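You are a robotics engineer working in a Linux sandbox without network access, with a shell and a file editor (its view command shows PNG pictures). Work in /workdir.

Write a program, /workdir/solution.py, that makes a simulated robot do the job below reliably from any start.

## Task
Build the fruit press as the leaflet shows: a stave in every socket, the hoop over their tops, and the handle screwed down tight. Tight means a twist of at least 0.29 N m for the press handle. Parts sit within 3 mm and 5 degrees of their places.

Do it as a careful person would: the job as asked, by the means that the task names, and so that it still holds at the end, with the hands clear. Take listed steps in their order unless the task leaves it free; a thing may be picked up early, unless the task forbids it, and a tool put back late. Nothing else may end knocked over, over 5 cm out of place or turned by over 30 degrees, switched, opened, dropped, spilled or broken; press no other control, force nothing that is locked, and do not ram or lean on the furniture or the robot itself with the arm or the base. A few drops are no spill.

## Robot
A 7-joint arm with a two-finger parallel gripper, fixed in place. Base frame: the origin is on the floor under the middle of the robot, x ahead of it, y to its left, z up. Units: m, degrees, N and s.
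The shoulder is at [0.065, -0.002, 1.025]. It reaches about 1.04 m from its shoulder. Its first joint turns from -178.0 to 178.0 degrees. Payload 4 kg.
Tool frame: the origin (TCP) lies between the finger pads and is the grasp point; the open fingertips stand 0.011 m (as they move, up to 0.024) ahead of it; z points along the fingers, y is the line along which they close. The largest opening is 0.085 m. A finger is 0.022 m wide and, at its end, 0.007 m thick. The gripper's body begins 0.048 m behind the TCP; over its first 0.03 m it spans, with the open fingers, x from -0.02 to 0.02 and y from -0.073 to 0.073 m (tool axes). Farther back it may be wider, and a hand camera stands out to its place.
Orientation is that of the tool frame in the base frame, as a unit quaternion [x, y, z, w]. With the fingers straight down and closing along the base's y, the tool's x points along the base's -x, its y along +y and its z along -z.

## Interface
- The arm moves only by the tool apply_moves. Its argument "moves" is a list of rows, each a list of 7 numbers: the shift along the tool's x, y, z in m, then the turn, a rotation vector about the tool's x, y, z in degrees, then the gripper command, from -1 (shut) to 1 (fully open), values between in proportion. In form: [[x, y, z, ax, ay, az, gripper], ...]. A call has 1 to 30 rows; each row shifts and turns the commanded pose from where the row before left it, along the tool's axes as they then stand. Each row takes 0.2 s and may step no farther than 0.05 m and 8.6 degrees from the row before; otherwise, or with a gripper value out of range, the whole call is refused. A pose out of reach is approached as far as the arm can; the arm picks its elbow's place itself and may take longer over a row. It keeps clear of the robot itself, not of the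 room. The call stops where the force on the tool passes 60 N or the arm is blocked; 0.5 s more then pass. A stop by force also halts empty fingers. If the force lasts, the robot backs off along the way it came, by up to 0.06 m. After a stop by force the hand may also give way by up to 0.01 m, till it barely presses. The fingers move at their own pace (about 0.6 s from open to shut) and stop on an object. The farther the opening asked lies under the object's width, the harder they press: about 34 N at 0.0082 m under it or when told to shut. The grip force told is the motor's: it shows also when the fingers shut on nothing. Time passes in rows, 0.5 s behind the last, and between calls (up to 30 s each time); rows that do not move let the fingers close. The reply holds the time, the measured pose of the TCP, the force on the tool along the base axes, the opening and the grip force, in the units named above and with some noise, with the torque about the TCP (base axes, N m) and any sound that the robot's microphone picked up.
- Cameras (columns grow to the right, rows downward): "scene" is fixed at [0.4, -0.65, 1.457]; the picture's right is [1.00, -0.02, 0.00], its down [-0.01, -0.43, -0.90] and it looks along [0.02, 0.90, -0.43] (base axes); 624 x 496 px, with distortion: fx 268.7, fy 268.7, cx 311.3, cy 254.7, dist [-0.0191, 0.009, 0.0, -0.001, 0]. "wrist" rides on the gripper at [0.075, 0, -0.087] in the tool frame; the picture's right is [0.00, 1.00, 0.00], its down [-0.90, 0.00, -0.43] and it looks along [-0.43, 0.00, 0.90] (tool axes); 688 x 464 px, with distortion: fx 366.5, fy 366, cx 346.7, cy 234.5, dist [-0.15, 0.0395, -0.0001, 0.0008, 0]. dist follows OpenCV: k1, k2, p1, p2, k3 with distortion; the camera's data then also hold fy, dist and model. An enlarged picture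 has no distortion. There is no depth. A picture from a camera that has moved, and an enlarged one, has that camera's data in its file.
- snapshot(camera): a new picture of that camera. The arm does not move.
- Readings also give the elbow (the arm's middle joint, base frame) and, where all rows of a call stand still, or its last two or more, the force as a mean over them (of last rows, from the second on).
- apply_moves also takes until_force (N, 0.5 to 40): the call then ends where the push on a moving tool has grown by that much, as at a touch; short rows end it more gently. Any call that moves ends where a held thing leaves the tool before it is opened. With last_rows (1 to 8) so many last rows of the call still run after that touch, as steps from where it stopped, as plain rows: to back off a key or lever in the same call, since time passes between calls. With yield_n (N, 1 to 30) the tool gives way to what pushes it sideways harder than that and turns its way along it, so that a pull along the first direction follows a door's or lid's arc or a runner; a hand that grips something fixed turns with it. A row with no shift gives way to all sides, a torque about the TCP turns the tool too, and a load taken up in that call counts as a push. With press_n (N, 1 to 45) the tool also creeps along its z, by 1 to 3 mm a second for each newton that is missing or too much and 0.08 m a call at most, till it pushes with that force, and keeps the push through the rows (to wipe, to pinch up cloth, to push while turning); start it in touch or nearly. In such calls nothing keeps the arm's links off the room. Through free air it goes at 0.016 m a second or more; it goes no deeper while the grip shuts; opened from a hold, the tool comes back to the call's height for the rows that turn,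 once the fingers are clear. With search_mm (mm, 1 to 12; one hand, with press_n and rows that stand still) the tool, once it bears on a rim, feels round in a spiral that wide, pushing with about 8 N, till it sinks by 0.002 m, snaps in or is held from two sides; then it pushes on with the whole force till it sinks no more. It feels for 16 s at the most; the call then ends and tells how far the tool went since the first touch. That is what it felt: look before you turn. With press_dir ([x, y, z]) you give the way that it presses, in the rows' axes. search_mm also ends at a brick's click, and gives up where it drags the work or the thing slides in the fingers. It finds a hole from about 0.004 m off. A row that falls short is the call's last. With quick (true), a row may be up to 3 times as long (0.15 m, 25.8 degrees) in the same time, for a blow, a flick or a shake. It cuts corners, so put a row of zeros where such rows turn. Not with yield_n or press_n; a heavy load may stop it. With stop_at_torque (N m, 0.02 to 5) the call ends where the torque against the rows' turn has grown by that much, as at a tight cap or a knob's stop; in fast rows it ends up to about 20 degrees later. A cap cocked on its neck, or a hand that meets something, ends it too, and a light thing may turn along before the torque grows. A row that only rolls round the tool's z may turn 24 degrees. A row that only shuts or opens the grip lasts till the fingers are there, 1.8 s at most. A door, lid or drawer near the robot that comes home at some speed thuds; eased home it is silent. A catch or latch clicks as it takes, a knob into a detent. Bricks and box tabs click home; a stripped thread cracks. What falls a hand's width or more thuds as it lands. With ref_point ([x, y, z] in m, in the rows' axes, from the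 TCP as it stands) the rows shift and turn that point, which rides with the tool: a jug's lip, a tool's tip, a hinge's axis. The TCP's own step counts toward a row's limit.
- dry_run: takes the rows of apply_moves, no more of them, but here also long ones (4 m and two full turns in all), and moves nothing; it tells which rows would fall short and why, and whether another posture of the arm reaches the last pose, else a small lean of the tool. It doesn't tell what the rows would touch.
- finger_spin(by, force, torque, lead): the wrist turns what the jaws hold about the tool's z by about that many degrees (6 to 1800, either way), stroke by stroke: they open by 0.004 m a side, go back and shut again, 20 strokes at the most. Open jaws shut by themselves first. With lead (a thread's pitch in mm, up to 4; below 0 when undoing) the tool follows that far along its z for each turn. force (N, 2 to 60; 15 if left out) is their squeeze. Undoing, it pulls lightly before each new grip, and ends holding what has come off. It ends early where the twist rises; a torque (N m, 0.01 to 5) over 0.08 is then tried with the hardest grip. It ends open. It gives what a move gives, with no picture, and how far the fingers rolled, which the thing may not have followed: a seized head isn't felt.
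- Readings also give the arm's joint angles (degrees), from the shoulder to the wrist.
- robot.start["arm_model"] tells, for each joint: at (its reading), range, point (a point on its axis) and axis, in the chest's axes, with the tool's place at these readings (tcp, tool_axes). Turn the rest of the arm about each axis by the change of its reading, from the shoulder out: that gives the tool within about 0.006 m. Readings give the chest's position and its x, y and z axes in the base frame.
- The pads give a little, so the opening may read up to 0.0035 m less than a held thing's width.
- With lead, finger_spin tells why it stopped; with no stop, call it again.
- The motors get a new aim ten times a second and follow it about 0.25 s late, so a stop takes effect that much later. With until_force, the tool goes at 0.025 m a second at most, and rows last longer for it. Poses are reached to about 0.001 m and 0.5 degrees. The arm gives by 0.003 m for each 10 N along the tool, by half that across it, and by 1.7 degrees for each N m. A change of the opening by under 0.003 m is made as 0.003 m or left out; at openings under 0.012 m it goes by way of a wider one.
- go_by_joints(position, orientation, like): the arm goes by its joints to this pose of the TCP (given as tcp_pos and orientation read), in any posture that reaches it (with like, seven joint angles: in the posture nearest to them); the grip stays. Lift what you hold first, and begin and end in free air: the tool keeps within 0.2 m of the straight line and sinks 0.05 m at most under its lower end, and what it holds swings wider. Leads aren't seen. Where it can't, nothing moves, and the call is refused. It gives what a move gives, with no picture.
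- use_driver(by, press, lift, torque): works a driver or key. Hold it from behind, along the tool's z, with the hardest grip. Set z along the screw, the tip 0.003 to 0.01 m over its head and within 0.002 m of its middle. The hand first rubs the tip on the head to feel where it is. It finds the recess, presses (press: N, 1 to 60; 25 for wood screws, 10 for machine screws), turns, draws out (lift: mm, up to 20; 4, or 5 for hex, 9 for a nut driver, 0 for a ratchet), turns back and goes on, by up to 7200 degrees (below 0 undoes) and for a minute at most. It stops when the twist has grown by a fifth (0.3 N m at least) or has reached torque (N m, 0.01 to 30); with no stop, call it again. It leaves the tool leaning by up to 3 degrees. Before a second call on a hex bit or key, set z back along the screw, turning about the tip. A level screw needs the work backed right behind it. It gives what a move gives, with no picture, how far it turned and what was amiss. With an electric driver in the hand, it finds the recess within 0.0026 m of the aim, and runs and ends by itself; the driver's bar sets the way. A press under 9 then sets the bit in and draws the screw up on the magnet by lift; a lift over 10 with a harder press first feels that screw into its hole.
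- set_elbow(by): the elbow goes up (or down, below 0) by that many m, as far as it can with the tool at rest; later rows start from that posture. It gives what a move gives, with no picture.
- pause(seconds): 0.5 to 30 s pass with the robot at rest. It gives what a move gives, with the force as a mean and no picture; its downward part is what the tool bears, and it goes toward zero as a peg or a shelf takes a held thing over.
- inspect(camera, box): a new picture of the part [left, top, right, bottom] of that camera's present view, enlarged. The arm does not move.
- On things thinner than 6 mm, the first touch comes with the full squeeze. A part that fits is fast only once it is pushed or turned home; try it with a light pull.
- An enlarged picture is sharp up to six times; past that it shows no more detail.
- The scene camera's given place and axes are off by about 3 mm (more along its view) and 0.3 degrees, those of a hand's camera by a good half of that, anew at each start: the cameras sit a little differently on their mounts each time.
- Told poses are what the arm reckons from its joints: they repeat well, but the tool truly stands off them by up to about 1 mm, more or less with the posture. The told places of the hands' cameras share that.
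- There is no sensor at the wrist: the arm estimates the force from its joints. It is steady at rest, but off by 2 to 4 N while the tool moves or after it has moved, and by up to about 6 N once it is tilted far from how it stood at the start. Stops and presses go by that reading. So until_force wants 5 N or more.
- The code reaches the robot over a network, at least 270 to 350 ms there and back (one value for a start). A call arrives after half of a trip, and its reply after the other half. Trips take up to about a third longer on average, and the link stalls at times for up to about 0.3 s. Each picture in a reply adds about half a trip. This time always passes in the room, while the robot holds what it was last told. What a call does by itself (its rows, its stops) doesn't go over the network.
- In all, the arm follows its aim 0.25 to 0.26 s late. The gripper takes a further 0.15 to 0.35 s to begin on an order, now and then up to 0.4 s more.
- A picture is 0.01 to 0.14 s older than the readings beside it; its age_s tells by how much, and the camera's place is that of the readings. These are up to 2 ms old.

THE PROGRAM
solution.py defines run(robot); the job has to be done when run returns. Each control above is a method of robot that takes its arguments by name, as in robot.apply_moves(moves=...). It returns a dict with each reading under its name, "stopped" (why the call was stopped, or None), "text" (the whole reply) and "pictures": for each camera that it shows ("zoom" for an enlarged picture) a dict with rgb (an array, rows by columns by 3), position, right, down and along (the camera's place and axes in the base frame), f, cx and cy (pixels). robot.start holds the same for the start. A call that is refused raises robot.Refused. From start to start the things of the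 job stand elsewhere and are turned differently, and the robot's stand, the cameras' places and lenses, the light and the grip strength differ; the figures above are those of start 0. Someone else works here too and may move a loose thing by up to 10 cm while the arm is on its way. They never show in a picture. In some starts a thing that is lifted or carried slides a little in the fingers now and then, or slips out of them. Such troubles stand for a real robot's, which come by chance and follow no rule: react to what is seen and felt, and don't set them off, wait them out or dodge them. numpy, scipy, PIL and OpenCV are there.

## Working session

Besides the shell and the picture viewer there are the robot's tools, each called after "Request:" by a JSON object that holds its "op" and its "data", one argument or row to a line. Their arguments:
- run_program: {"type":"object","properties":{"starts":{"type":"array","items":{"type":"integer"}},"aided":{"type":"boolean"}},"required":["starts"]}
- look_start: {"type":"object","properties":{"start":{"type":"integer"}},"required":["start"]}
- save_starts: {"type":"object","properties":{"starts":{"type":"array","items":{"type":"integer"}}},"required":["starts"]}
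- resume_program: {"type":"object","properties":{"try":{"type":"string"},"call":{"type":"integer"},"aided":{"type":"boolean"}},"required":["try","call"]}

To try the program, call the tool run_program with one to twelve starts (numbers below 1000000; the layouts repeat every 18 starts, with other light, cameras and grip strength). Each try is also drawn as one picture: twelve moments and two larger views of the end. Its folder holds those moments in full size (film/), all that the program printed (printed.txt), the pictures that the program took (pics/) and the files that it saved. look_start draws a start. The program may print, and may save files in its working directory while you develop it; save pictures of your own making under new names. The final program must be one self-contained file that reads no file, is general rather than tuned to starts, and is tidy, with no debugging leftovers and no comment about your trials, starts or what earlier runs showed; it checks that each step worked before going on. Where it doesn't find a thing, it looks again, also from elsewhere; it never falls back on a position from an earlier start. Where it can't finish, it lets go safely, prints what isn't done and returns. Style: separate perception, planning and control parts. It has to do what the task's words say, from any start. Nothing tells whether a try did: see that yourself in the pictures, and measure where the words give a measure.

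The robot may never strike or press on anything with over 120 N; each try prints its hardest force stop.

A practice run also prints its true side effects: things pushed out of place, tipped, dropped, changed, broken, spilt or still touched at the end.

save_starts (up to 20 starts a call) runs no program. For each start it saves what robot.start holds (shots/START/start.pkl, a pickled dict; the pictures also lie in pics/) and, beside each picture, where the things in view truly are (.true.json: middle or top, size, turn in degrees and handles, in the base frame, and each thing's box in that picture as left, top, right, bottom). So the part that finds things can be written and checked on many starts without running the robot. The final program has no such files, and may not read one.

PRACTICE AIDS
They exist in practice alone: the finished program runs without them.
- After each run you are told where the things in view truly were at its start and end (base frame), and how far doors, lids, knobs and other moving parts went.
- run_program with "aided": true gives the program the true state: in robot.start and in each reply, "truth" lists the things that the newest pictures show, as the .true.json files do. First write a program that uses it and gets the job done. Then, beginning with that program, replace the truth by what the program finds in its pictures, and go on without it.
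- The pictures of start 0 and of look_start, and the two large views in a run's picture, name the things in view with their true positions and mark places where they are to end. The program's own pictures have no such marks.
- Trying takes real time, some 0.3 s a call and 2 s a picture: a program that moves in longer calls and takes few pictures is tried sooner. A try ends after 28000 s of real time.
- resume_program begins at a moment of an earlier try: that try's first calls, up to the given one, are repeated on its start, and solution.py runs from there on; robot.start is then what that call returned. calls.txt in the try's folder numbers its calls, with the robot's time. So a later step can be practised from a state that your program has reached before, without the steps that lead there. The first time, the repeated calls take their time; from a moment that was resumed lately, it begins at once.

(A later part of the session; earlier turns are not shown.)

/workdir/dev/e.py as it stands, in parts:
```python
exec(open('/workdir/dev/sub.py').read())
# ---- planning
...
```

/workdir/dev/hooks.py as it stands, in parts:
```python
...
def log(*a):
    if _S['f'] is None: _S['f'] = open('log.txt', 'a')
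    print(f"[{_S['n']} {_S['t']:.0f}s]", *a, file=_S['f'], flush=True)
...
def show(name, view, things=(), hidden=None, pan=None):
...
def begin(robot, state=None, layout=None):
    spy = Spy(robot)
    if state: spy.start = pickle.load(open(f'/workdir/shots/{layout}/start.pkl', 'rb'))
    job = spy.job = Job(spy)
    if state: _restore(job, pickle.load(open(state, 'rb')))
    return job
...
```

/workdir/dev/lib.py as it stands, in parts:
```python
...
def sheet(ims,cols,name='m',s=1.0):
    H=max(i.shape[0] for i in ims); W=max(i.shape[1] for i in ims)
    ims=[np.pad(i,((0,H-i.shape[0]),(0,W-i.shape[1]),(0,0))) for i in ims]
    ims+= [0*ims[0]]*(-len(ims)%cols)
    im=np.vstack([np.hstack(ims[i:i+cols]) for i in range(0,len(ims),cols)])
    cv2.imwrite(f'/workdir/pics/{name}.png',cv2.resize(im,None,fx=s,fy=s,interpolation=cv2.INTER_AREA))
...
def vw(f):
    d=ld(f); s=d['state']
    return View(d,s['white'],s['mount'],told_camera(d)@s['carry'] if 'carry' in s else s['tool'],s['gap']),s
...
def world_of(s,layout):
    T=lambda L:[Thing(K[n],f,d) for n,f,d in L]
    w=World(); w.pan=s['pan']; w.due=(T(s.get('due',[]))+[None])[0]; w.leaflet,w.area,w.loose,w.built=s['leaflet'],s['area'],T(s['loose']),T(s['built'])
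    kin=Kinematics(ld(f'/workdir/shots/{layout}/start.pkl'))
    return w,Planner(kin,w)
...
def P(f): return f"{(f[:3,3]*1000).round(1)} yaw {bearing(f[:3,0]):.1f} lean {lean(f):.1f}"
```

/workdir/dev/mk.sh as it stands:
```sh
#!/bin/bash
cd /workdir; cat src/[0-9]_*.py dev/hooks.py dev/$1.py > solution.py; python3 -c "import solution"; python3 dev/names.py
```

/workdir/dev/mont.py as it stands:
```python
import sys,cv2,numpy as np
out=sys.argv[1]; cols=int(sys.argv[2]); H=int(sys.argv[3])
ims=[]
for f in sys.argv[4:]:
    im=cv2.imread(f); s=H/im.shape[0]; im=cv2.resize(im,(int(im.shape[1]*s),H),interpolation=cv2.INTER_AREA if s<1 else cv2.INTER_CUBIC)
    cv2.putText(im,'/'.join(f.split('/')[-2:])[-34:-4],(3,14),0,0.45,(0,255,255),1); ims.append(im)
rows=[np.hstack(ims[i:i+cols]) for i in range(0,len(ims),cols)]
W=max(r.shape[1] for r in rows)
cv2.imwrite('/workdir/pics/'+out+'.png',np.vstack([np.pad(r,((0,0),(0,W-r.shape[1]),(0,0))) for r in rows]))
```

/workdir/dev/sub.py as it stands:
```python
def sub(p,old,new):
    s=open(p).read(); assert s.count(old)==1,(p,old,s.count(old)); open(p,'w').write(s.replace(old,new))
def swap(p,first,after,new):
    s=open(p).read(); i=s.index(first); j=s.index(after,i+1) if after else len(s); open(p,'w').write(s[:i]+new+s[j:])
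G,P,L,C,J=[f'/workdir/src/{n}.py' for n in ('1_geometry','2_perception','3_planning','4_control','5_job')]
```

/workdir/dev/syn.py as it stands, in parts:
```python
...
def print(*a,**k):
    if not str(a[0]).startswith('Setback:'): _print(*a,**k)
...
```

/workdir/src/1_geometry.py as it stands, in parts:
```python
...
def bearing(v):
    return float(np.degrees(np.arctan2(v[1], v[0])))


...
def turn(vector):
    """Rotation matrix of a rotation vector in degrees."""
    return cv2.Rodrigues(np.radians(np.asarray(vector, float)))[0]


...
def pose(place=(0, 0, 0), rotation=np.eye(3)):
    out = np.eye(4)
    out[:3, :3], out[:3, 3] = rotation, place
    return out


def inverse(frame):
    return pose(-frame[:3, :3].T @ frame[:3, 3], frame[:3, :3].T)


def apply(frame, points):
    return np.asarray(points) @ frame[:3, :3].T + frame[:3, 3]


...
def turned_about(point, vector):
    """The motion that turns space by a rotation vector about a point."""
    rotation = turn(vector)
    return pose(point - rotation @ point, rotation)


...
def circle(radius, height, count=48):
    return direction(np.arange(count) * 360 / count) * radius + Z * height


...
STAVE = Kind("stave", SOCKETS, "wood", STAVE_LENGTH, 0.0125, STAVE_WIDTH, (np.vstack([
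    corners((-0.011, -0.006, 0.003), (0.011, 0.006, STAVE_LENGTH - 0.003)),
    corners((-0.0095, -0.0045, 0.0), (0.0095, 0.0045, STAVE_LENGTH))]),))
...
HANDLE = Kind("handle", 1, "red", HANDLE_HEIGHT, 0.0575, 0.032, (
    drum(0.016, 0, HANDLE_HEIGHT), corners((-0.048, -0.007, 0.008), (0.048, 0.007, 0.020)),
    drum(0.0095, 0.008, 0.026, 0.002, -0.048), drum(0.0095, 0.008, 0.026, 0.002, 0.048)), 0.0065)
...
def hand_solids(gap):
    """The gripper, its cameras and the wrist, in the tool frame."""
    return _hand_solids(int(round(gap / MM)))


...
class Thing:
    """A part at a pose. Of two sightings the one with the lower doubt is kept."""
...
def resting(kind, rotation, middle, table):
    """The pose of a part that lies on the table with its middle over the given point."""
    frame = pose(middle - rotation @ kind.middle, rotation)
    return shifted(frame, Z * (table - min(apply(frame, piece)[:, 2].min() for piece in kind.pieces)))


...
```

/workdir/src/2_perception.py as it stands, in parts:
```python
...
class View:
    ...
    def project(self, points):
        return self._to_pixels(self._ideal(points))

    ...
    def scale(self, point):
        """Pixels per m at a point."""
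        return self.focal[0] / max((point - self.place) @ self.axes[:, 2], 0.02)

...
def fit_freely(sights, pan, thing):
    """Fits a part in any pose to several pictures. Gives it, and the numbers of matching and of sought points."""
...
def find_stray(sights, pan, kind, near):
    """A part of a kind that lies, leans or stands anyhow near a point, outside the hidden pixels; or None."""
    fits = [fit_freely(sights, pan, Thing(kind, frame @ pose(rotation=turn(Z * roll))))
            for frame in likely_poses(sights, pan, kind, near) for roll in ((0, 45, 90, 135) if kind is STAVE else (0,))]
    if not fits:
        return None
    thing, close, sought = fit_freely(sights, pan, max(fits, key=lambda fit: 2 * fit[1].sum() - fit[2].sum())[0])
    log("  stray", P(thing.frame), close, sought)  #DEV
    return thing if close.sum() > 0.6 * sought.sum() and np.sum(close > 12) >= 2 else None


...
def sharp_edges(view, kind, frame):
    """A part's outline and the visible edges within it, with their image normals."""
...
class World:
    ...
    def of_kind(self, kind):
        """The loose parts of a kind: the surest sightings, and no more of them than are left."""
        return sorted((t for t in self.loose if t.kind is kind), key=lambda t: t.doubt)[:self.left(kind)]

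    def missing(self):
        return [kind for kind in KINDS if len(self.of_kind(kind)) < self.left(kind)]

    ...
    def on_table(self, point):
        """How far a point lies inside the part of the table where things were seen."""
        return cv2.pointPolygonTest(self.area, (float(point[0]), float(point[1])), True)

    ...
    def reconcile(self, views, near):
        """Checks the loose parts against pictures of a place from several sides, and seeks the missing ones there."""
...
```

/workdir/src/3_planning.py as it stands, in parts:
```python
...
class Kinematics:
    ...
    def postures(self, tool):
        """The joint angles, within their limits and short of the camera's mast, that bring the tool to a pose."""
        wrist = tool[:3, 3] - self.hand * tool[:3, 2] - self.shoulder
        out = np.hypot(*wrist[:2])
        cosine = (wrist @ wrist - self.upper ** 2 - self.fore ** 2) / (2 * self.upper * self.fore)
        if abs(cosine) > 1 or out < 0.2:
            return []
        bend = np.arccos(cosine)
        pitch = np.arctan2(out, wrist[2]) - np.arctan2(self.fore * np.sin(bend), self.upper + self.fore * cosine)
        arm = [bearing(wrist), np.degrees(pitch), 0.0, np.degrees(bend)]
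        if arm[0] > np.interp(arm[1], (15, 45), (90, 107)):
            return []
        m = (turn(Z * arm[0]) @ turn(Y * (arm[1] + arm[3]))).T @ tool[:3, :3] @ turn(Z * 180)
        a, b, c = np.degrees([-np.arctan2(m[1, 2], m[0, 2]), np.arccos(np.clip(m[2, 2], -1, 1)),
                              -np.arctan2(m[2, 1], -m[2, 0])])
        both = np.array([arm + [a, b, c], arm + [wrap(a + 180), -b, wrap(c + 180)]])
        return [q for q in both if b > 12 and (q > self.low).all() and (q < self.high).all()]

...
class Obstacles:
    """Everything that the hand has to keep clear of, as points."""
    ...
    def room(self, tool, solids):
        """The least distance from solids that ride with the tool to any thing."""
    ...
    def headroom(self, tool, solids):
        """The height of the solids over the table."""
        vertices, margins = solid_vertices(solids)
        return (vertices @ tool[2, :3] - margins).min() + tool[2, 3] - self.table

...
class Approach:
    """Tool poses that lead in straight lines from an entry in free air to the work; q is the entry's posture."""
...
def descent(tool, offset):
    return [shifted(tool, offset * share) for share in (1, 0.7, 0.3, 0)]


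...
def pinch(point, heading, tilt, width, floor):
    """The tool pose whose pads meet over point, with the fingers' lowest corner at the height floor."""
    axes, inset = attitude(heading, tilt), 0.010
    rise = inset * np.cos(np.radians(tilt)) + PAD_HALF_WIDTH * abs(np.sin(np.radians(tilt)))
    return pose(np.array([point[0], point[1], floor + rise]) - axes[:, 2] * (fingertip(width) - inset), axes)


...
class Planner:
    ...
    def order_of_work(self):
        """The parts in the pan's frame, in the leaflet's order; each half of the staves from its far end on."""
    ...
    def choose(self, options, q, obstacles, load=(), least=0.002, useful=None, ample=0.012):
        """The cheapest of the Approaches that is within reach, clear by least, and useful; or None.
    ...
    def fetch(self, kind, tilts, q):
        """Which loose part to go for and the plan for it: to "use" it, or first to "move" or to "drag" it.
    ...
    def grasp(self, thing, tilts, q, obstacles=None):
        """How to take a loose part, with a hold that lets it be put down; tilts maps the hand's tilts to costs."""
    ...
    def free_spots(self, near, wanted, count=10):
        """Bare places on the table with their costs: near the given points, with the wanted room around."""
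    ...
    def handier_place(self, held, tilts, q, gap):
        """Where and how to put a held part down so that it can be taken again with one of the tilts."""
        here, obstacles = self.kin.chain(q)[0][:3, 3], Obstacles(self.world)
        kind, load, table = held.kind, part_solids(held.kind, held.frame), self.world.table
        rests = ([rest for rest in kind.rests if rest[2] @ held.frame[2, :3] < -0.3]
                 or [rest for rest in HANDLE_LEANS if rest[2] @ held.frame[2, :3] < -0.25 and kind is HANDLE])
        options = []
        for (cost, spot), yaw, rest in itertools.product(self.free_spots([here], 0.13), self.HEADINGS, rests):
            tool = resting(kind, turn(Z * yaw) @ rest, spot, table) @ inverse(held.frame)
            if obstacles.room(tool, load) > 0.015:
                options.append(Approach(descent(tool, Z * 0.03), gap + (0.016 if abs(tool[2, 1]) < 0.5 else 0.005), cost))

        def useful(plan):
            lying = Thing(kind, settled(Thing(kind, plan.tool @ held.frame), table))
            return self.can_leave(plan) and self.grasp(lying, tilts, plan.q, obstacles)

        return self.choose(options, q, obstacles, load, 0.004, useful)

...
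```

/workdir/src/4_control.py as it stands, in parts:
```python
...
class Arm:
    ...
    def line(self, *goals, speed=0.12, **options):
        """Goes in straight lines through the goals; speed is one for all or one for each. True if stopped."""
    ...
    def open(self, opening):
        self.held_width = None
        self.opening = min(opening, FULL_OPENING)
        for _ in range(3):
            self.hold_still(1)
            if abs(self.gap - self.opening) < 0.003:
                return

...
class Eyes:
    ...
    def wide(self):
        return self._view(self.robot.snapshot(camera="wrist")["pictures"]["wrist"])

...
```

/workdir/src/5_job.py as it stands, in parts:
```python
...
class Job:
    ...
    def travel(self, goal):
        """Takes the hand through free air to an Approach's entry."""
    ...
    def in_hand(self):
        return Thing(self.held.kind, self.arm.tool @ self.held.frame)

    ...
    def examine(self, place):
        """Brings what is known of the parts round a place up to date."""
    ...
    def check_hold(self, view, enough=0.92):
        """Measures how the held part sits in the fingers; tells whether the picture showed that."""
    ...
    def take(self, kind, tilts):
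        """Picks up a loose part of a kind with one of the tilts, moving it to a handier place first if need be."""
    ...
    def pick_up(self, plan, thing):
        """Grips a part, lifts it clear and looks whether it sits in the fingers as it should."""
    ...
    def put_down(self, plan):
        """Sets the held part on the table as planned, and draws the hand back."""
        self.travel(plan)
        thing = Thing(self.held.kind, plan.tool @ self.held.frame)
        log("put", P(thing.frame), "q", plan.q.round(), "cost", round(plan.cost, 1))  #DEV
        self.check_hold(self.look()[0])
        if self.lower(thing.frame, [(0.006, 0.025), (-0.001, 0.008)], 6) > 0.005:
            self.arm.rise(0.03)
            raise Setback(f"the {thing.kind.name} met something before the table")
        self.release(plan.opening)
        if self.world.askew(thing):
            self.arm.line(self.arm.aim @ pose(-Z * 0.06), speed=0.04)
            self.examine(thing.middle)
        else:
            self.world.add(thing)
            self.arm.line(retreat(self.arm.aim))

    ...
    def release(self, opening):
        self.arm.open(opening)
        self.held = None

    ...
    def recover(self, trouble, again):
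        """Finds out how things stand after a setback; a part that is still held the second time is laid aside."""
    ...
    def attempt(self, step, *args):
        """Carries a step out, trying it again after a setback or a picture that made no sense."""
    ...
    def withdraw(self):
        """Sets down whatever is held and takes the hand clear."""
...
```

```bash
cd /workdir; cat > dev/ed.py <<'E'
exec(open('/workdir/dev/sub.py').read())
sub(L,"        if arm[0] > np.interp(arm[1], (15, 45), (90, 107)):\n","        if not -105 < arm[0] < np.interp(arm[1], (15, 45), (90, 107)):\n")
sub(L,"The joint angles, within their limits and short of the camera's mast, that bring the tool to a pose.","The joint angles that bring the tool to a pose, short of their limits, the robot's back and the camera's mast.")
E
python3 dev/ed.py
cat > dev/x3.py <<'E'
LIMIT=99
def run(robot):
    job=begin(robot)
    job.attempt(job.study_pan); job.attempt(job.take_stock)
    w,arm,pl=job.world,job.arm,job.planner
    w.due=job.planner.order_of_work()[-1]
    rng=np.random.default_rng(int(w.pan[0,3]*1e6)); first=int(w.pan[1,3]>0.1)
    def get():
        tr=None
        for k in range(3):
            try:
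                if tr: job.recover(tr,k==2)
                if job.held is None:
                    if w.missing(): return False
                    job.take(HANDLE,{0:0.0})
                job.check_hold(job.eyes.wide())
                job.put_down(pl.handier_place(job.held,{-45:0.0},arm.q,arm.gap))
                return True
            except Setback as e: tr=e; log('SETBACK',e); print(e)
    get()
    for i in range(ROUNDS):
        back=(i+first)%2
        log('ROUND',i,'back' if back else 'side')
        try:
            h=w.of_kind(HANDLE)[0]
            if back: plan=pl.grasp(h,{-45:0.0},arm.q)
            else: plan=pl.choose([Approach(descent(pinch(h.middle,bearing(h.frame[:3,0])+s,0,0.032,w.table+0.015),Z*0.05),0.05,0.0) for s in (0,180)],arm.q,Obstacles(w,but=h))
            job.pick_up(plan,h)
            rests=[turn(Y*s*115) if back else turn(X*s*62) for s in (1,-1)]
            opts=[]
            for (c,spot),yaw,rest in itertools.product(pl.free_spots([],0.15),pl.HEADINGS,rests):
                tool=resting(HANDLE,turn(Z*yaw)@rest,spot,w.table+(0 if back else 0.014))@inverse(job.held.frame)
                if tool[2,2]<-0.2: opts.append(Approach(descent(tool,Z*0.03),0.048 if back else 0.04,c+rng.uniform(0,1)))
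            plan=pl.choose(opts,arm.q,Obstacles(w),least=0.006)
            job.travel(plan); arm.line(plan.tool,speed=0.025,until_force=6); place=job.in_hand().middle
            job.release(plan.opening); arm.line(arm.aim@pose(-Z*0.06),speed=0.04)
            job.examine(place)
        except Setback as e: log('HARNESS',e); job.recover(e,True)
        if not get(): return
    job.withdraw()
ROUNDS=4
E
bash dev/mk.sh x3
```

```text
(no output)
```

Request:
{"op": "run_program", "data": {
  "starts": [0,7]
}}

```text
start 0: the program ran to its end; ended at 754 s after 280 calls; force stops 0; side effects: fp handle on the floor; picture: runs/041_start0/film.png
truly, at the start (base frame, m): fruit press pan middle [0.612, 0.333, 0.843], turned 48.0 degrees; pressing plate middle [0.769, 0.22, 0.755], turned -46.0 degrees; pressing block middle [0.586, 0.124, 0.758], turned 15.0 degrees; pressing block middle [0.646, 0.038, 0.758], turned 32.0 degrees; pressing block middle [0.684, 0.168, 0.758], turned 115.0 degrees; thrust collar middle [0.378, 0.278, 0.746], turned -49.0 degrees; oak stave middle [0.418, 0.396, 0.746], turned -48.0 degrees; oak stave middle [0.331, 0.376, 0.746], turned -43.0 degrees; oak stave middle [0.282, 0.477, 0.746], turned -50.0 degrees; oak stave middle [0.216, 0.479, 0.746], turned -41.0 degrees; oak stave middle [0.214, 0.55, 0.746], turned -39.0 degrees; oak stave middle [0.168, 0.69, 0.746], turned -57.0 degrees; oak stave middle [0.507, 0.541, 0.746], turned -27.0 degrees; oak stave middle [0.422, 0.556, 0.746], turned -48.0 degrees; oak stave middle [0.399, 0.606, 0.746], turned -49.0 degrees; oak stave middle [0.352, 0.62, 0.746], turned -44.0 degrees
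truly, at the end (base frame, m): fruit press pan middle [0.612, 0.333, 0.843], turned 48.0 degrees; pressing plate middle [0.769, 0.22, 0.755], turned -46.0 degrees; pressing block middle [0.586, 0.124, 0.758], turned 15.0 degrees; pressing block middle [0.646, 0.038, 0.758], turned 32.0 degrees; pressing block middle [0.684, 0.168, 0.758], turned 115.0 degrees; thrust collar middle [0.378, 0.278, 0.746], turned -49.0 degrees; oak stave middle [0.418, 0.396, 0.746], turned -48.0 degrees; oak stave middle [0.331, 0.376, 0.746], turned -43.0 degrees; oak stave middle [0.282, 0.477, 0.746], turned -50.0 degrees; oak stave middle [0.216, 0.479, 0.746], turned -41.0 degrees; oak stave middle [0.214, 0.55, 0.746], turned -39.0 degrees; oak stave middle [0.168, 0.69, 0.746], turned -57.0 degrees; oak stave middle [0.507, 0.541, 0.746], turned -27.0 degrees; oak stave middle [0.422, 0.556, 0.746], turned -48.0 degrees; oak stave middle [0.399, 0.606, 0.746], turned -49.0 degrees; oak stave middle [0.352, 0.62, 0.746], turned -44.0 degrees
no handle can be taken

start 7: the program ran to its end; ended at 620 s after 267 calls; force stops 0; side effects: none; picture: runs/041_start7/film.png
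truly, at the start (base frame, m): fruit press pan middle [0.637, -0.049, 0.843], turned -89.0 degrees; pressing plate middle [0.603, -0.302, 0.755], turned -52.0 degrees; pressing block middle [0.436, -0.431, 0.758], turned -41.0 degrees; pressing block middle [0.444, -0.348, 0.758], turned -69.0 degrees; pressing block middle [0.407, -0.151, 0.758], turned 110.0 degrees; thrust collar middle [0.555, -0.194, 0.746], turned 170.0 degrees; oak stave middle [0.47, 0.092, 0.746], turned -98.0 degrees; oak stave middle [0.464, 0.146, 0.746], turned -87.0 degrees; oak stave middle [0.466, 0.191, 0.746], turned -87.0 degrees; oak stave middle [0.453, 0.234, 0.746], turned -92.0 degrees; oak stave middle [0.467, 0.283, 0.746], turned -96.0 degrees; oak stave middle [0.495, 0.348, 0.746], turned -98.0 degrees; oak stave middle [0.678, 0.082, 0.746], turned -91.0 degrees; oak stave middle [0.679, 0.132, 0.746], turned -92.0 degrees; oak stave middle [0.632, 0.191, 0.746], turned -101.0 degrees; oak stave middle [0.614, 0.247, 0.746], turned -94.0 degrees
truly, at the end (base frame, m): fruit press pan middle [0.637, -0.049, 0.843], turned -89.0 degrees; pressing plate middle [0.603, -0.302, 0.755], turned -52.0 degrees; pressing block middle [0.436, -0.431, 0.758], turned -41.0 degrees; pressing block middle [0.444, -0.348, 0.758], turned -69.0 degrees; pressing block middle [0.407, -0.151, 0.758], turned 110.0 degrees; thrust collar middle [0.555, -0.194, 0.746], turned 170.0 degrees; oak stave middle [0.47, 0.092, 0.746], turned -98.0 degrees; oak stave middle [0.464, 0.146, 0.746], turned -87.0 degrees; oak stave middle [0.466, 0.191, 0.746], turned -87.0 degrees; oak stave middle [0.453, 0.234, 0.746], turned -92.0 degrees; oak stave middle [0.467, 0.283, 0.746], turned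 -96.0 degrees; oak stave middle [0.495, 0.348, 0.746], turned -98.0 degrees; oak stave middle [0.678, 0.082, 0.746], turned -91.0 degrees; oak stave middle [0.679, 0.132, 0.746], turned -92.0 degrees; oak stave middle [0.632, 0.191, 0.746], turned -101.0 degrees; oak stave middle [0.614, 0.247, 0.746], turned -94.0 degrees
the handle does not lie as it did
the handle does not lie as it did
the handle does not lie as it did
```

```bash
cd /workdir; for s in 0 7; do echo == $s; sed -n '/ROUND 0/,$p' runs/041_start$s/log.txt | grep -v "seat\|loose\|missing \[\]\|examine\|touch" | head -50 | cut -c1-130; done
```

```text
== 0
[44 72s] ROUND 0 back
[44 72s] take handle [471. 194. 753.] tilt 45 q [ 55.  44.   0. 109.  59.  55.  33.] cost 0.6
[47 80s]   seen [ 1.07 -0.04  0.  ] -0.0 0.78 0.9651834621445187
[52 90s]   split [ 52.8  22.2  -1.5 109.1  60.6  54.1  30.5] [ 67.97  34.79   0.   132.9  -78.99 -71.84 -12.17]
[71 151s]   lies [0.41 0.88 0.48 0.36 0.45 0.61] 0 0.41
[71 151s] take handle [439. 208. 755.] tilt 45 q [ 16.  62.   0.  64. -18.  96. -20.] cost 0.8
[74 162s]   seen [ 0.66 -0.58  0.  ] 0.2 0.78 0.8073969707643537
[78 169s]   split [ 15.5  63.   -0.1  63.7 -17.4  95.  -20. ] [ -7.24  67.05   0.    77.6  -48.46  92.89 152.49]
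[80 181s] put [476.5 184.7 788.6] yaw 120.0 lean 65.0 q [ -7.  67.   0.  78. -48.  93. 152.] cost 3.0
[81 181s]   hold [ 0.34 -0.44  1.05] [-0.2  -0.05 -0.3 ] 0.84
[82 185s]   down [ 0.5 -0.1 -0.4] yaw 0.1 lean 0.2 [ 0.9 -3.5  1.1]
[97 229s]   lies [0.93 0.43 0.52 0.47 0.39 0.43] 0 0.93
[97 229s] take handle [472. 167. 753.] tilt 0 q [ 22.  34.   0. 104.  -0.  41. -78.] cost 1.1
[101 240s]   seen [-0.93 -1.36  0.  ] 0.1 0.89 0.9351340694006309
[106 247s]   hold [ 2.19 -0.52 -0.8 ] [ 0.02 -0.22 -0.28] 0.87
[107 251s] put [471.1 194.1 740.7] yaw 135.0 lean 0.0 q [ 26.  38.   0. 104.   0.  38. -71.] cost 1.9
[108 251s]   hold [-0.14 -0.04  0.11] [ 0.13  0.04 -0.05] 0.9
[109 254s]   down [-0.2 -0.2  0.4] yaw -0.0 lean 0.0 [-1.1 -1.3  2.5]
[111 258s] ROUND 1 side
[111 258s] take handle [471. 194. 753.] tilt 0 q [ 25.  35.   0. 102.  -0.  43. -70.] cost 0.0
[114 260s]   seen [-0.59  1.63  0.  ] -0.1 0.85 0.9291705498602051
[136 330s]   lies [0.87 0.46 0.58 0.64 0.44 0.38] 0 0.83
[136 330s] take handle [482. 224. 753.] tilt 0 q [ 28.  38.   0.  98.  -0.  45. -47.] cost 1.8
[140 342s]   seen [-0.86 -2.18  0.  ] -0.1 0.81 0.9192954522838094
[145 349s]   hold [ 1.08 -0.77 -0.69] [-0.07 -0.66  0.26] 0.93
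[146 352s] put [471.1 194.1 740.7] yaw 165.0 lean 0.0 q [ 26.  38.   0. 105.   1.  37. -41.] cost 2.0
[147 352s]   hold [ 0.28 -0.07 -0.22] [0.05 0.28 0.01] 0.93
[148 355s]   down [0.3 0.3 0.3] yaw -0.0 lean 0.1 [-0.1 -1.9  4.4]
[150 359s] ROUND 2 back
[150 359s] take handle [471. 194. 753.] tilt 45 q [ 53.  39.   0. 131. 102.  42.  14.] cost 1.4
[153 366s]   seen [0.   0.24 0.  ] 0.1 0.79 0.9710409220220293
[174 430s]   check handle [471. 168. 753.] [0.3 1.8 4. ] True [64 56 42 83] [70 76 58 97]
[176 435s]   lies [0.47 0.83 0.35 0.41 0.52 0.52] 9 0.44
[176 435s] take handle [472. 169. 755.] tilt 45 q [ -8.  44.   0. 115. -65.  51. -28.] cost 1.2
[180 446s]   seen [-0.76 -0.08  0.  ] 0.3 0.69 0.9564008066198456
[185 456s]   split [-10.1  21.   -1.  115.2 -65.7  49.5 -26.3] [-17.18  34.19   0.   123.7   91.5  -69.94   2.01]
[188 470s] put [468.2 183.6 788.6] yaw 75.0 lean 65.0 q [-17.  58.   0. 124.  91. -70.   2.] cost 3.0
[189 470s]   hold [ 1.09 -0.32 -0.28] [-0.18  0.27 -0.17] 0.87
[190 473s]   down [0.  0.3 0.1] yaw -0.1 lean 0.5 [-1.2 -1.2  2.4]
[193 479s]    ! go_by_joints heard: thud
[203 515s]   missing ['handle']
[223 566s]   missing ['handle']
[235 606s]   missing ['handle']
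[247 644s]   missing ['handle']
[255 673s]   missing ['handle']
[269 725s]   missing ['handle']
[277 753s]   missing ['handle']
[277 753s] SETBACK no handle can be taken
== 7
[44 78s] ROUND 0 side
[44 78s] take handle [ 474. -247.  752.] tilt 0 q [-31.  38.   0.  97.  -0.  46. -74.] cost 0.0
[47 81s]   seen [0.19 1.27 0.  ] -0.2 0.85 0.9359099274656274
[69 138s]   lies [0.95 0.47 0.62 0.66 0.39 0.38] 0 0.95
[69 138s] take handle [ 578. -453.  752.] tilt 0 q [-41.  65.   0.  37.  -0.  78. 147.] cost 0.8
[73 145s]   seen [-1.42 -1.94  0.  ] -0.2 0.91 0.9715176715176715
[78 152s]   hold [ 1.05 -0.64  2.54] [-0.07 -1.36  0.1 ] 0.85
[79 155s] put [ 563.7 -456.6  740.4] yaw 90.0 lean 0.0 q [-43.  66.   0.  40.  -1.  75. 133.] cost 1.4
[80 155s]   hold [ 2.26  0.08 -2.57] [0.02 1.03 0.11] 0.86
[81 160s]   down [ 0.  -0.1  0.8] yaw -0.1 lean 0.1 [-2.4  1.9  3.1]
[83 163s] ROUND 1 back
[83 163s] take handle [ 564. -457.  752.] tilt 45 q [-24.  54.   0.  83.  67.  44.  63.] cost 2.5
[86 169s]   seen [ 0.01 -4.39  0.  ] 0.0 0.77 0.9799506984387839
[90 176s]   split [-23.8  55.3   2.1  83.   67.1  42.2  62.1] [ -15.89   80.33    0.     40.42   65.74   91.23 -123.56]
[108 233s]   lies [0.45 0.89 0.44 0.41 0.61 0.63] 0 0.45
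[108 233s] take handle [ 586. -430.  754.] tilt 45 q [-20.  73.   0.  39.  44.  84.  66.] cost 1.7
[112 244s]   seen [-3.21 -0.53  0.  ] 0.0 0.8 0.9649298597194389
[116 252s]   split [-20.2  73.    0.9  39.6  43.   82.8  65.5] [ -16.19   80.46    0.     40.64   65.88   90.87 -123.76]
[118 265s] put [ 569.1 -447.2  788.3] yaw 60.0 lean 65.0 q [ -16.   80.    0.   41.   66.   91. -124.] cost 2.2
[119 265s]   hold [ 3.19 -0.28  0.71] [-0.11  0.03 -0.09] 0.84
[120 269s]   down [ 1.3 -0.3 -0.2] yaw -0.1 lean 0.2 [-0.4  3.2  3.5]
[135 314s]   lies [0.96 0.46 0.65 0.61 0.37 0.41] 0 0.96
[135 314s] take handle [ 589. -423.  752.] tilt 0 q [-39.  63.   0.  43.  -0.  75. -80.] cost 1.1
[139 324s]   seen [-0.67  1.81  0.  ] -0.1 0.89 0.938585345192715
[144 332s]   hold [ 0.98 -0.3  -0.52] [ 0.08 -0.29 -0.03] 0.88
[145 334s] put [ 563.7 -456.6  740.4] yaw 60.0 lean 0.0 q [-42.  65.   0.  43.   0.  72. -78.] cost 1.5
[146 334s]   hold [ 0.13 -0.03 -0.12] [ 0.09 -0.09  0.02] 0.92
[147 338s]   down [ 0.6 -0.1  0.3] yaw 0.1 lean 0.2 [0.5 0.6 0.5]
[149 341s] ROUND 2 side
[149 341s] take handle [ 564. -457.  752.] tilt 0 q [-42.  63.   0.  41.  -0.  76. -78.] cost 0.0
[152 344s]   seen [1.61 0.61 0.  ] -0.0 0.86 0.9499514615467587
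[174 400s]   lies [0.95 0.45 0.64 0.66 0.39 0.4 ] 0 0.95
[174 400s] take handle [ 581. -452.  752.] tilt 0 q [-41.  65.   0.  37.  -0.  78. 146.] cost 0.8
[178 407s]   seen [-1.24 -1.93  0.  ] -0.3 0.88 0.9720978656949505
[183 414s]   hold [ 0.55 -0.66  1.49] [-0.07 -1.    0.09] 0.84
[184 418s] put [ 563.7 -456.6  740.4] yaw 90.0 lean 0.0 q [-43.  66.   0.  41.  -1.  74. 133.] cost 1.4
[185 418s]   hold [ 2.28  0.09 -2.2 ] [0.05 0.7  0.07] 0.87
[186 422s]   down [-0.3 -0.2  0.8] yaw 0.0 lean 0.1 [-1.6  2.1  2.8]
[188 426s] ROUND 3 back
[188 426s] take handle [ 564. -457.  752.] tilt 45 q [-24.  54.   0.  83.  67.  44.  63.] cost 2.4
[191 432s]   seen [ 0.71 -3.48  0.  ] 0.2 0.73 0.9780892540679877
[194 439s]    ! apply_moves stopped in row 2: the held thing left the tool; the commanded pose is now the measured one
[194 439s] HARNESS a part slipped out of the fingers
[206 475s]   check handle [ 563. -463.  752.] [2.2 0.3 0. ] False [46 43 32 42] [74 75 69 70]
[206 475s]   hunt handle 207 [2.72 2.67 2.67 2.67 2.64] [ 565. -462.  758.]
[206 475s]   stray [ 565.4 -462.3  740.4] yaw -61.4 lean 0.0 [46 43 31 45] [74 75 69 71]
[206 475s]   missing ['handle']
[216 498s] take handle [ 564. -463.  752.] tilt 0 q [-43.  64.   0.  39.  -0.  76. -19.] cost 0.4
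[219 502s]   seen [1.73 0.65 0.  ] 0.6 0.28 0.9108034970857619
[219 502s]   rivals [] 0.04
```

```bash
cd /workdir; sed -n '/^\[219/,$p' runs/041_start7/log.txt | grep -v "seat\|loose\|touch" | head -20 | cut -c1-130; sed -n '188,193p' runs/041_start0/trace.txt | cut -c1-250; cat > dev/t.py <<'E'
exec(open('/workdir/dev/lib.py').read())
ims=[]
def crop(v,th,mark=False,r=0.075):
    c=v.project(th.middle).astype(int); h=int(r*v.scale(th.middle))
    x0,y0=max(c[0]-h,0),max(c[1]-h,0)
    z=330/(2*h)
    im=cv2.resize(v.picture['rgb'][y0:c[1]+h,x0:c[0]+h,::-1],None,fx=z,fy=z,interpolation=cv2.INTER_CUBIC)
    if mark:
      for u in v.project(apply(th.frame,sharp_edges(v,HANDLE,th.frame)[0])): cv2.circle(im,tuple(int(a) for a in ((u-[x0,y0]+.5)*z)),1,(0,255,0),-1)
    return im
v,s=vw(f'/workdir/runs/041_start7/0219.pkl'); w,pl=world_of(s,7); th=w.of_kind(HANDLE)[0]
for n in (200,202,204,206,219):
    v,s=vw(f'/workdir/runs/041_start7/{n:04d}.pkl'); ims.append(crop(v,th,True))
v,s=vw(f'/workdir/runs/041_start0/0189.pkl'); ims.append(cv2.resize(v.picture['rgb'][:,112:576,::-1],(330,330)))
sheet(ims,3)
E
python3 dev/t.py
```

```text
[219 502s]   seen [1.73 0.65 0.  ] 0.6 0.28 0.9108034970857619
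[219 502s]   rivals [] 0.04
[219 502s] SETBACK the handle does not lie as it did
[219 502s] examine [ 564. -463.  770.] ['handle']
[229 531s]   check handle [ 564. -463.  752.] [2.  0.1 0. ] False [49 35 38 42] [72 70 66 75]
[229 531s]   hunt handle 200 [2.54 2.48 2.48 2.46 2.45] [ 565. -461.  757.]
[229 531s]   stray [ 565.5 -462.5  740.4] yaw -61.3 lean 0.0 [47 33 38 41] [72 68 65 75]
[229 531s]   missing ['handle']
[239 554s] take handle [ 565. -462.  752.] tilt 0 q [-42.  64.   0.  39.  -0.  76. -19.] cost 0.4
[242 561s]   seen [ 1.53 -0.47  0.  ] 0.1 0.3 0.9094131137287605
[242 561s]   rivals [] 0.04
[242 561s] SETBACK the handle does not lie as it did
[242 561s] examine [ 565. -462.  770.] ['handle']
[252 590s]   check handle [ 563. -463.  752.] [1.8 0.1 0. ] False [43 36 37 42] [73 71 63 75]
[252 590s]   hunt handle 209 [2.62 2.58 2.51 2.5  2.5 ] [ 564. -460.  758.]
[252 590s]   stray [ 565.3 -462.6  740.4] yaw 118.7 lean 0.0 [43 36 37 42] [73 71 63 75]
[252 590s]   missing ['handle']
[262 612s] take handle [ 565. -462.  752.] tilt 0 q [-42.  64.   0.  39.  -0.  76. -19.] cost 0.4
[265 619s]   seen [ 1.05 -0.6   0.  ] -0.2 0.29 0.9117340558566069
[265 619s]   rivals [] 0.04
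188 469.7 go_by_joints {} -> [0.4664, 0.1783, 0.826] [-3.2, -2.9, 0.2] [-0.44, -0.04, -0.47] 0.0304 33.1 [-17.5, 58.4, -0.1, 123.8, 91.5, -69.9, 2.5]
189 469.7 snapshot {'camera': 'wrist'} ->
190 473.4 apply_moves {'moves': (11, [-30.1, 0.4, 10.9, 0.2, -0.3, 0.2], -1.0), 'until_force': 6} -> [0.4669, 0.1784, 0.7955] [-1.2, -1.2, 2.4] [-0.22, 0.01, -0.15] 0.0304 33.9 [-17.7, 63.3, -0.4, 121.9, 90.6, -69.6, 5.2]
191 475.2 apply_moves {'moves': (1, [0.0, 0.0, 0.0, 0.0, 0.0, 0.0], 0.09)} -> [0.4667, 0.178, 0.7954] [-0.7, -1.3, 2.2] [-0.39, 0.17, -0.13] 0.046 0.1 [-17.8, 63.5, -0.4, 121.8, 90.7, -69.8, 5.3]
192 477.7 apply_moves {'moves': (8, [0.0, 0.0, -60.0, 0.0, 0.0, 0.0], 0.09)} -> [0.4528, 0.1237, 0.8156] [-2.3, -2.9, 3.4] [-0.44, 0.04, -0.4] 0.046 0.0 [-24.0, 59.7, 3.3, 122.0, 99.9, -72.3, 2.2]
193 479.1 go_by_joints {} -> [0.4521, 0.1227, 0.8562] [-1.3, -2.6, 1.9] [-0.32, 0.11, -0.34] 0.046 0.0 [-27.6, 53.1, -1.4, 123.7, 103.0, -69.3, -3.7]
```

View /workdir/pics/m.png

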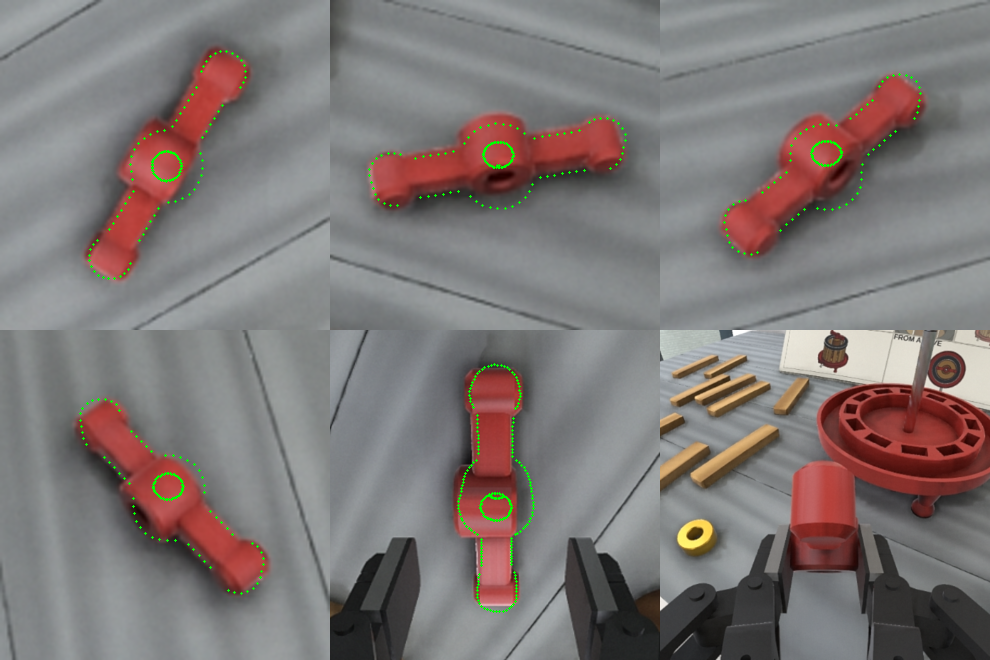

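```bash
cd /workdir; cat > dev/ed.py <<'E'
exec(open('/workdir/dev/sub.py').read())
sub(P,"""    fits = [fit_freely(sights, pan, Thing(kind, frame @ pose(rotation=turn(Z * roll))))
            for frame in likely_poses(sights, pan, kind, near) for roll in ((0, 45, 90, 135) if kind is STAVE else (0,))]
""","""    rolls = {STAVE: np.outer(range(4), 45 * Z), HANDLE: np.outer(range(4), 90 * X)}.get(kind, [0 * Z])
    fits = [fit_freely(sights, pan, Thing(kind, frame @ turned_about(kind.middle, roll)))
            for frame in likely_poses(sights, pan, kind, near) for roll in rolls]
""")
sub(L,"""            if obstacles.room(tool, load) > 0.015:
                options.append(Approach(descent(tool, Z * 0.03), gap + (0.016 if abs(tool[2, 1]) < 0.5 else 0.005), cost))
""","""            fall = turn(Z * yaw) @ rest[:, 2] * [0.12, 0.12, 0]
            if obstacles.room(tool, load) > 0.015 and self.world.on_table(spot + fall) > 0.0:
                options.append(Approach(descent(tool, Z * 0.03), gap + (0.016 if abs(tool[2, 1]) < 0.5 else 0.005), cost))
""")
sub(J,"""            self.arm.line(self.arm.aim @ pose(-Z * 0.06), speed=0.04)
            self.examine""","""            show("leant", self.eyes.wide())  #DEV
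            self.arm.line(self.arm.aim @ pose(-Z * 0.06), speed=0.04)
            show("leant", self.eyes.wide())  #DEV
            self.examine""")
E
python3 dev/ed.py; sed -i 's/turn(X\*s\*62)/turn(X*s*70)/; s/(0 if back else 0.014)/(0 if back else 0.016)/; s/w.table+0.015),Z/w.table+0.018),Z/' dev/x3.py;  bash dev/mk.sh x3
cat > dev/t.py <<'E'
exec(open('/workdir/dev/lib.py').read())
vs=[vw(f'/workdir/runs/041_start7/{n:04d}.pkl') for n in (200,202,204,206)]
w,pl=world_of(vs[-1][1],7); t=time.time()
w.reconcile([v for v,_ in vs],np.array([.564,-.46,.77])); print(time.time()-t,[P(t.frame) for t in w.of_kind(HANDLE)])
h=w.of_kind(HANDLE)[0]
how,plan,th=pl.fetch(HANDLE,{0:0.},vs[-1][1]['q']); print(how)
held=Thing(HANDLE,inverse(plan.tool)@h.frame); p=pl.handier_place(held,{0:0.},plan.q,0.0225); print(p.q,p.cost,P(p.tool@held.frame),[round(Obstacles(w).headroom(p.tool,(s,))*1000,1) for s in hand_solids(p.opening)])
E
python3 dev/t.py
```

```text
  hunt handle 202 [2.68 2.66 2.64 2.63 2.61] [ 564. -459.  758.]
  stray [ 577.6 -455.2  754.9] yaw 118.3 lean 82.6 [49 65 56 52] [75 75 69 72]
2.1944921016693115 ['[ 577.6 -455.2  754.9] yaw 118.3 lean 82.6']
move
[-11.65  63.4    0.    62.34  27.91  90.47 -57.35] 2.520725696396237 [ 480.1 -242.9  749.7] yaw 120.0 lean 38.0 [np.float64(7.0), np.float64(7.8), np.float64(17.9), np.float64(18.4), np.float64(31.5), np.float64(35.8), np.float64(55.8), np.float64(60.8), np.float64(24.4), np.float64(73.9), np.float64(93.4), np.float64(71.9), np.float64(95.0), np.float64(75.4), np.float64(88.4)]
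```

Request:
{"op": "run_program", "data": {
  "starts": [0,7]
}}

```text
start 0: the program ran to its end; ended at 606 s after 268 calls; force stops 0; side effects: none; picture: runs/042_start0/film.png
truly, at the start (base frame, m): fruit press pan middle [0.612, 0.333, 0.843], turned 48.0 degrees; pressing plate middle [0.769, 0.22, 0.755], turned -46.0 degrees; pressing block middle [0.586, 0.124, 0.758], turned 15.0 degrees; pressing block middle [0.646, 0.038, 0.758], turned 32.0 degrees; pressing block middle [0.684, 0.168, 0.758], turned 115.0 degrees; thrust collar middle [0.378, 0.278, 0.746], turned -49.0 degrees; oak stave middle [0.418, 0.396, 0.746], turned -48.0 degrees; oak stave middle [0.331, 0.376, 0.746], turned -43.0 degrees; oak stave middle [0.282, 0.477, 0.746], turned -50.0 degrees; oak stave middle [0.216, 0.479, 0.746], turned -41.0 degrees; oak stave middle [0.214, 0.55, 0.746], turned -39.0 degrees; oak stave middle [0.168, 0.69, 0.746], turned -57.0 degrees; oak stave middle [0.507, 0.541, 0.746], turned -27.0 degrees; oak stave middle [0.422, 0.556, 0.746], turned -48.0 degrees; oak stave middle [0.399, 0.606, 0.746], turned -49.0 degrees; oak stave middle [0.352, 0.62, 0.746], turned -44.0 degrees
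truly, at the end (base frame, m): fruit press pan middle [0.612, 0.333, 0.843], turned 48.0 degrees; pressing plate middle [0.769, 0.22, 0.755], turned -46.0 degrees; pressing block middle [0.586, 0.124, 0.758], turned 15.0 degrees; pressing block middle [0.646, 0.038, 0.758], turned 32.0 degrees; pressing block middle [0.684, 0.168, 0.758], turned 115.0 degrees; thrust collar middle [0.378, 0.278, 0.746], turned -49.0 degrees; oak stave middle [0.418, 0.396, 0.746], turned -48.0 degrees; oak stave middle [0.331, 0.376, 0.746], turned -43.0 degrees; oak stave middle [0.282, 0.477, 0.746], turned -50.0 degrees; oak stave middle [0.216, 0.479, 0.746], turned -41.0 degrees; oak stave middle [0.214, 0.55, 0.746], turned -39.0 degrees; oak stave middle [0.168, 0.69, 0.746], turned -57.0 degrees; oak stave middle [0.507, 0.541, 0.746], turned -27.0 degrees; oak stave middle [0.422, 0.556, 0.746], turned -48.0 degrees; oak stave middle [0.399, 0.606, 0.746], turned -49.0 degrees; oak stave middle [0.352, 0.62, 0.746], turned -44.0 degrees

start 7: the program ran to its end; ended at 645 s after 248 calls; force stops 0; side effects: none; picture: runs/042_start7/film.png
truly, at the start (base frame, m): fruit press pan middle [0.637, -0.049, 0.843], turned -89.0 degrees; pressing plate middle [0.603, -0.302, 0.755], turned -52.0 degrees; pressing block middle [0.436, -0.431, 0.758], turned -41.0 degrees; pressing block middle [0.444, -0.348, 0.758], turned -69.0 degrees; pressing block middle [0.407, -0.151, 0.758], turned 110.0 degrees; thrust collar middle [0.555, -0.194, 0.746], turned 170.0 degrees; oak stave middle [0.47, 0.092, 0.746], turned -98.0 degrees; oak stave middle [0.464, 0.146, 0.746], turned -87.0 degrees; oak stave middle [0.466, 0.191, 0.746], turned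 -87.0 degrees; oak stave middle [0.453, 0.234, 0.746], turned -92.0 degrees; oak stave middle [0.467, 0.283, 0.746], turned -96.0 degrees; oak stave middle [0.495, 0.348, 0.746], turned -98.0 degrees; oak stave middle [0.678, 0.082, 0.746], turned -91.0 degrees; oak stave middle [0.679, 0.132, 0.746], turned -92.0 degrees; oak stave middle [0.632, 0.191, 0.746], turned -101.0 degrees; oak stave middle [0.614, 0.247, 0.746], turned -94.0 degrees
truly, at the end (base frame, m): fruit press pan middle [0.637, -0.049, 0.843], turned -89.0 degrees; pressing plate middle [0.603, -0.302, 0.755], turned -52.0 degrees; pressing block middle [0.436, -0.431, 0.758], turned -41.0 degrees; pressing block middle [0.444, -0.348, 0.758], turned -69.0 degrees; pressing block middle [0.407, -0.151, 0.758], turned 110.0 degrees; thrust collar middle [0.555, -0.194, 0.746], turned 170.0 degrees; oak stave middle [0.47, 0.092, 0.746], turned -98.0 degrees; oak stave middle [0.464, 0.146, 0.746], turned -87.0 degrees; oak stave middle [0.466, 0.191, 0.746], turned -87.0 degrees; oak stave middle [0.453, 0.234, 0.746], turned -92.0 degrees; oak stave middle [0.467, 0.283, 0.746], turned -96.0 degrees; oak stave middle [0.495, 0.348, 0.746], turned -98.0 degrees; oak stave middle [0.678, 0.082, 0.746], turned -91.0 degrees; oak stave middle [0.679, 0.132, 0.746], turned -92.0 degrees; oak stave middle [0.632, 0.191, 0.746], turned -101.0 degrees; oak stave middle [0.614, 0.247, 0.746], turned -94.0 degrees
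no handle can be taken
the handle does not lie as it did
the handle does not lie as it did
```

```bash
cd /workdir; for s in 0 7; do echo == $s; sed -n '/ROUND 0/,$p' runs/042_start$s/log.txt | grep -E "ROUND|lies|lean [36]|SETB|HARN|thud|missing \['" | head -30 | cut -c1-130; done; cd runs; python3 ../dev/mont.py m 4 230 042_start*/*leant.jpg
```

```text
== 0
[44 72s] ROUND 0 back
[68 137s]   lies [0.56 0.85 0.28 0.31 0.37 0.37] 9 0.47
[80 174s] put [468.3 183.7 789.1] yaw 75.0 lean 65.0 q [-17.  58.   0. 124.  91. -70.   2.] cost 3.0
[99 223s]   lies [0.9  0.47 0.59 0.56 0.43 0.4 ] 0 0.9
[113 246s] ROUND 1 side
[120 256s] HARNESS no pose within reach is clear
[138 307s]   lies [0.92 0.45 0.68 0.65 0.4  0.38] 0 0.92
[152 334s] ROUND 2 back
[179 412s]   lies [0.46 0.86 0.4  0.43 0.65 0.63] 0 0.46
[192 447s] put [460.7 197.  789.1] yaw -15.0 lean 65.0 q [ 67.  59.   0. 133. -78. -72. -12.] cost 3.0
[211 498s]   lies [0.93 0.47 0.68 0.66 0.4  0.38] 0 0.93
[225 523s] ROUND 3 side
[232 533s] HARNESS no pose within reach is clear
[248 576s]   lies [0.76 0.42 0.56 0.62 0.42 0.37] 0 0.76
== 7
[44 79s] ROUND 0 side
[51 89s] HARNESS no pose within reach is clear
[69 134s]   lies [0.87 0.59 0.39 0.27 0.29 0.32] 0 0.87
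[83 157s] ROUND 1 back
[109 237s]   lies [0.45 0.88 0.43 0.42 0.62 0.62] 0 0.44
[127 288s]   lies [0.45 0.9  0.43 0.42 0.6  0.64] 0 0.44
[145 340s]   lies [0.46 0.88 0.43 0.41 0.61 0.64] 0 0.46
[163 391s]   lies [0.44 0.9  0.43 0.41 0.61 0.64] 0 0.44
[181 444s]   lies [0.43 0.9  0.43 0.42 0.6  0.64] 0 0.44
[199 495s]   lies [0.47 0.88 0.41 0.41 0.62 0.62] 0 0.47
[199 495s] SETBACK no handle can be taken
[210 533s]   lies [0.39 0.83 0.43 0.45 0.67 0.73] 178 0.81
[214 545s] SETBACK the handle does not lie as it did
[226 579s]   lies [0.45 0.89 0.43 0.42 0.61 0.63] 0 0.46
[244 632s]   lies [0.44 0.88 0.43 0.43 0.63 0.66] 0 0.45
[247 644s] SETBACK the handle does not lie as it did
```

View /workdir/pics/m.png

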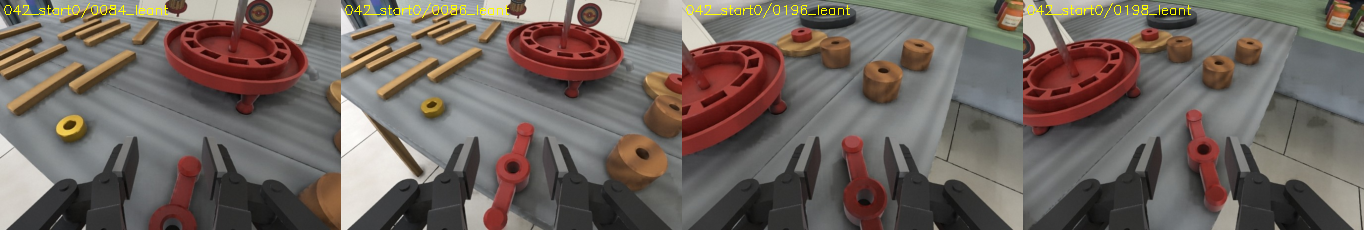

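```bash
cd /workdir; sed -i 's/fall = turn(Z \* yaw) @ rest\[:, 2\] \* \[0.12, 0.12, 0\]/fall = turn(Z * yaw) @ rest[:, 2] * [-0.12, -0.12, 0]/' src/3_planning.py; sed -n '/^\[109/,$p' runs/042_start7/log.txt | grep -E "drag|take|seen|rivals|!" | head -30 | cut -c1-160; sed -n '/    def wipe/,/    def open/p' src/4_control.py
```

```text
[109 237s] drag handle [ 563. -425.  754.] [-40.   0. -60.] tilt 0
[112 248s]   seen [-0.84  1.11  0.  ] -0.5 0.82 0.9202315857188806
[127 288s] drag handle [ 564. -425.  754.] [-39.  10. -60.] tilt 0
[130 296s]   seen [-1.2  -1.36  0.  ] -0.1 0.94 0.9636921090850411
[145 340s] drag handle [ 563. -424.  754.] [-40.   0. -60.] tilt 0
[148 350s]   seen [-0.92  1.01  0.  ] -0.4 0.83 0.9130712687759668
[163 391s] drag handle [ 564. -426.  754.] [-40.   0. -60.] tilt 0
[166 399s]   seen [-1.15 -1.4   0.  ] -0.3 0.95 0.9684786104856867
[181 444s] drag handle [ 564. -426.  754.] [-40.   0. -60.] tilt 0
[184 453s]   seen [-0.58  1.06  0.  ] -0.6 0.74 0.9060662333642835
[199 495s] SETBACK no handle can be taken
[210 533s] drag handle [ 567. -425.  754.] [-40.   0. -60.] tilt 0
[214 545s]   seen [-1.66  0.95  0.  ] -0.9 0.46 0.9009927200529451
[214 545s]   rivals [] 0.04
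[226 579s] drag handle [ 566. -425.  754.] [-40.   0. -60.] tilt 0
[229 588s]   seen [-1.11 -1.7   0.  ] -0.2 0.93 0.9653512993262753
[244 632s] drag handle [ 571. -425.  754.] [-40.   0. -60.] tilt 0
[247 644s]   seen [0. 0. 0.] 0.0 0.0 0.0
[247 644s]   rivals [] 0.04
    def wipe(self, stroke, force):
        """Presses down, and keeps pressing along a level stroke."""
        count = 1 + int(np.linalg.norm(stroke) / 0.006)
        self._press([self.aim] * 3 + between(self.aim, shifted(self.aim, stroke), count), force)

    def _press(self, targets, force, **options):
        self._run(targets, press_n=force, press_dir=(-self.aim[2, :3]).round(3).tolist(), **options)
        self.aim = pose(self.tool[:3, 3], self.aim[:3, :3])

    def open(self, opening):
```

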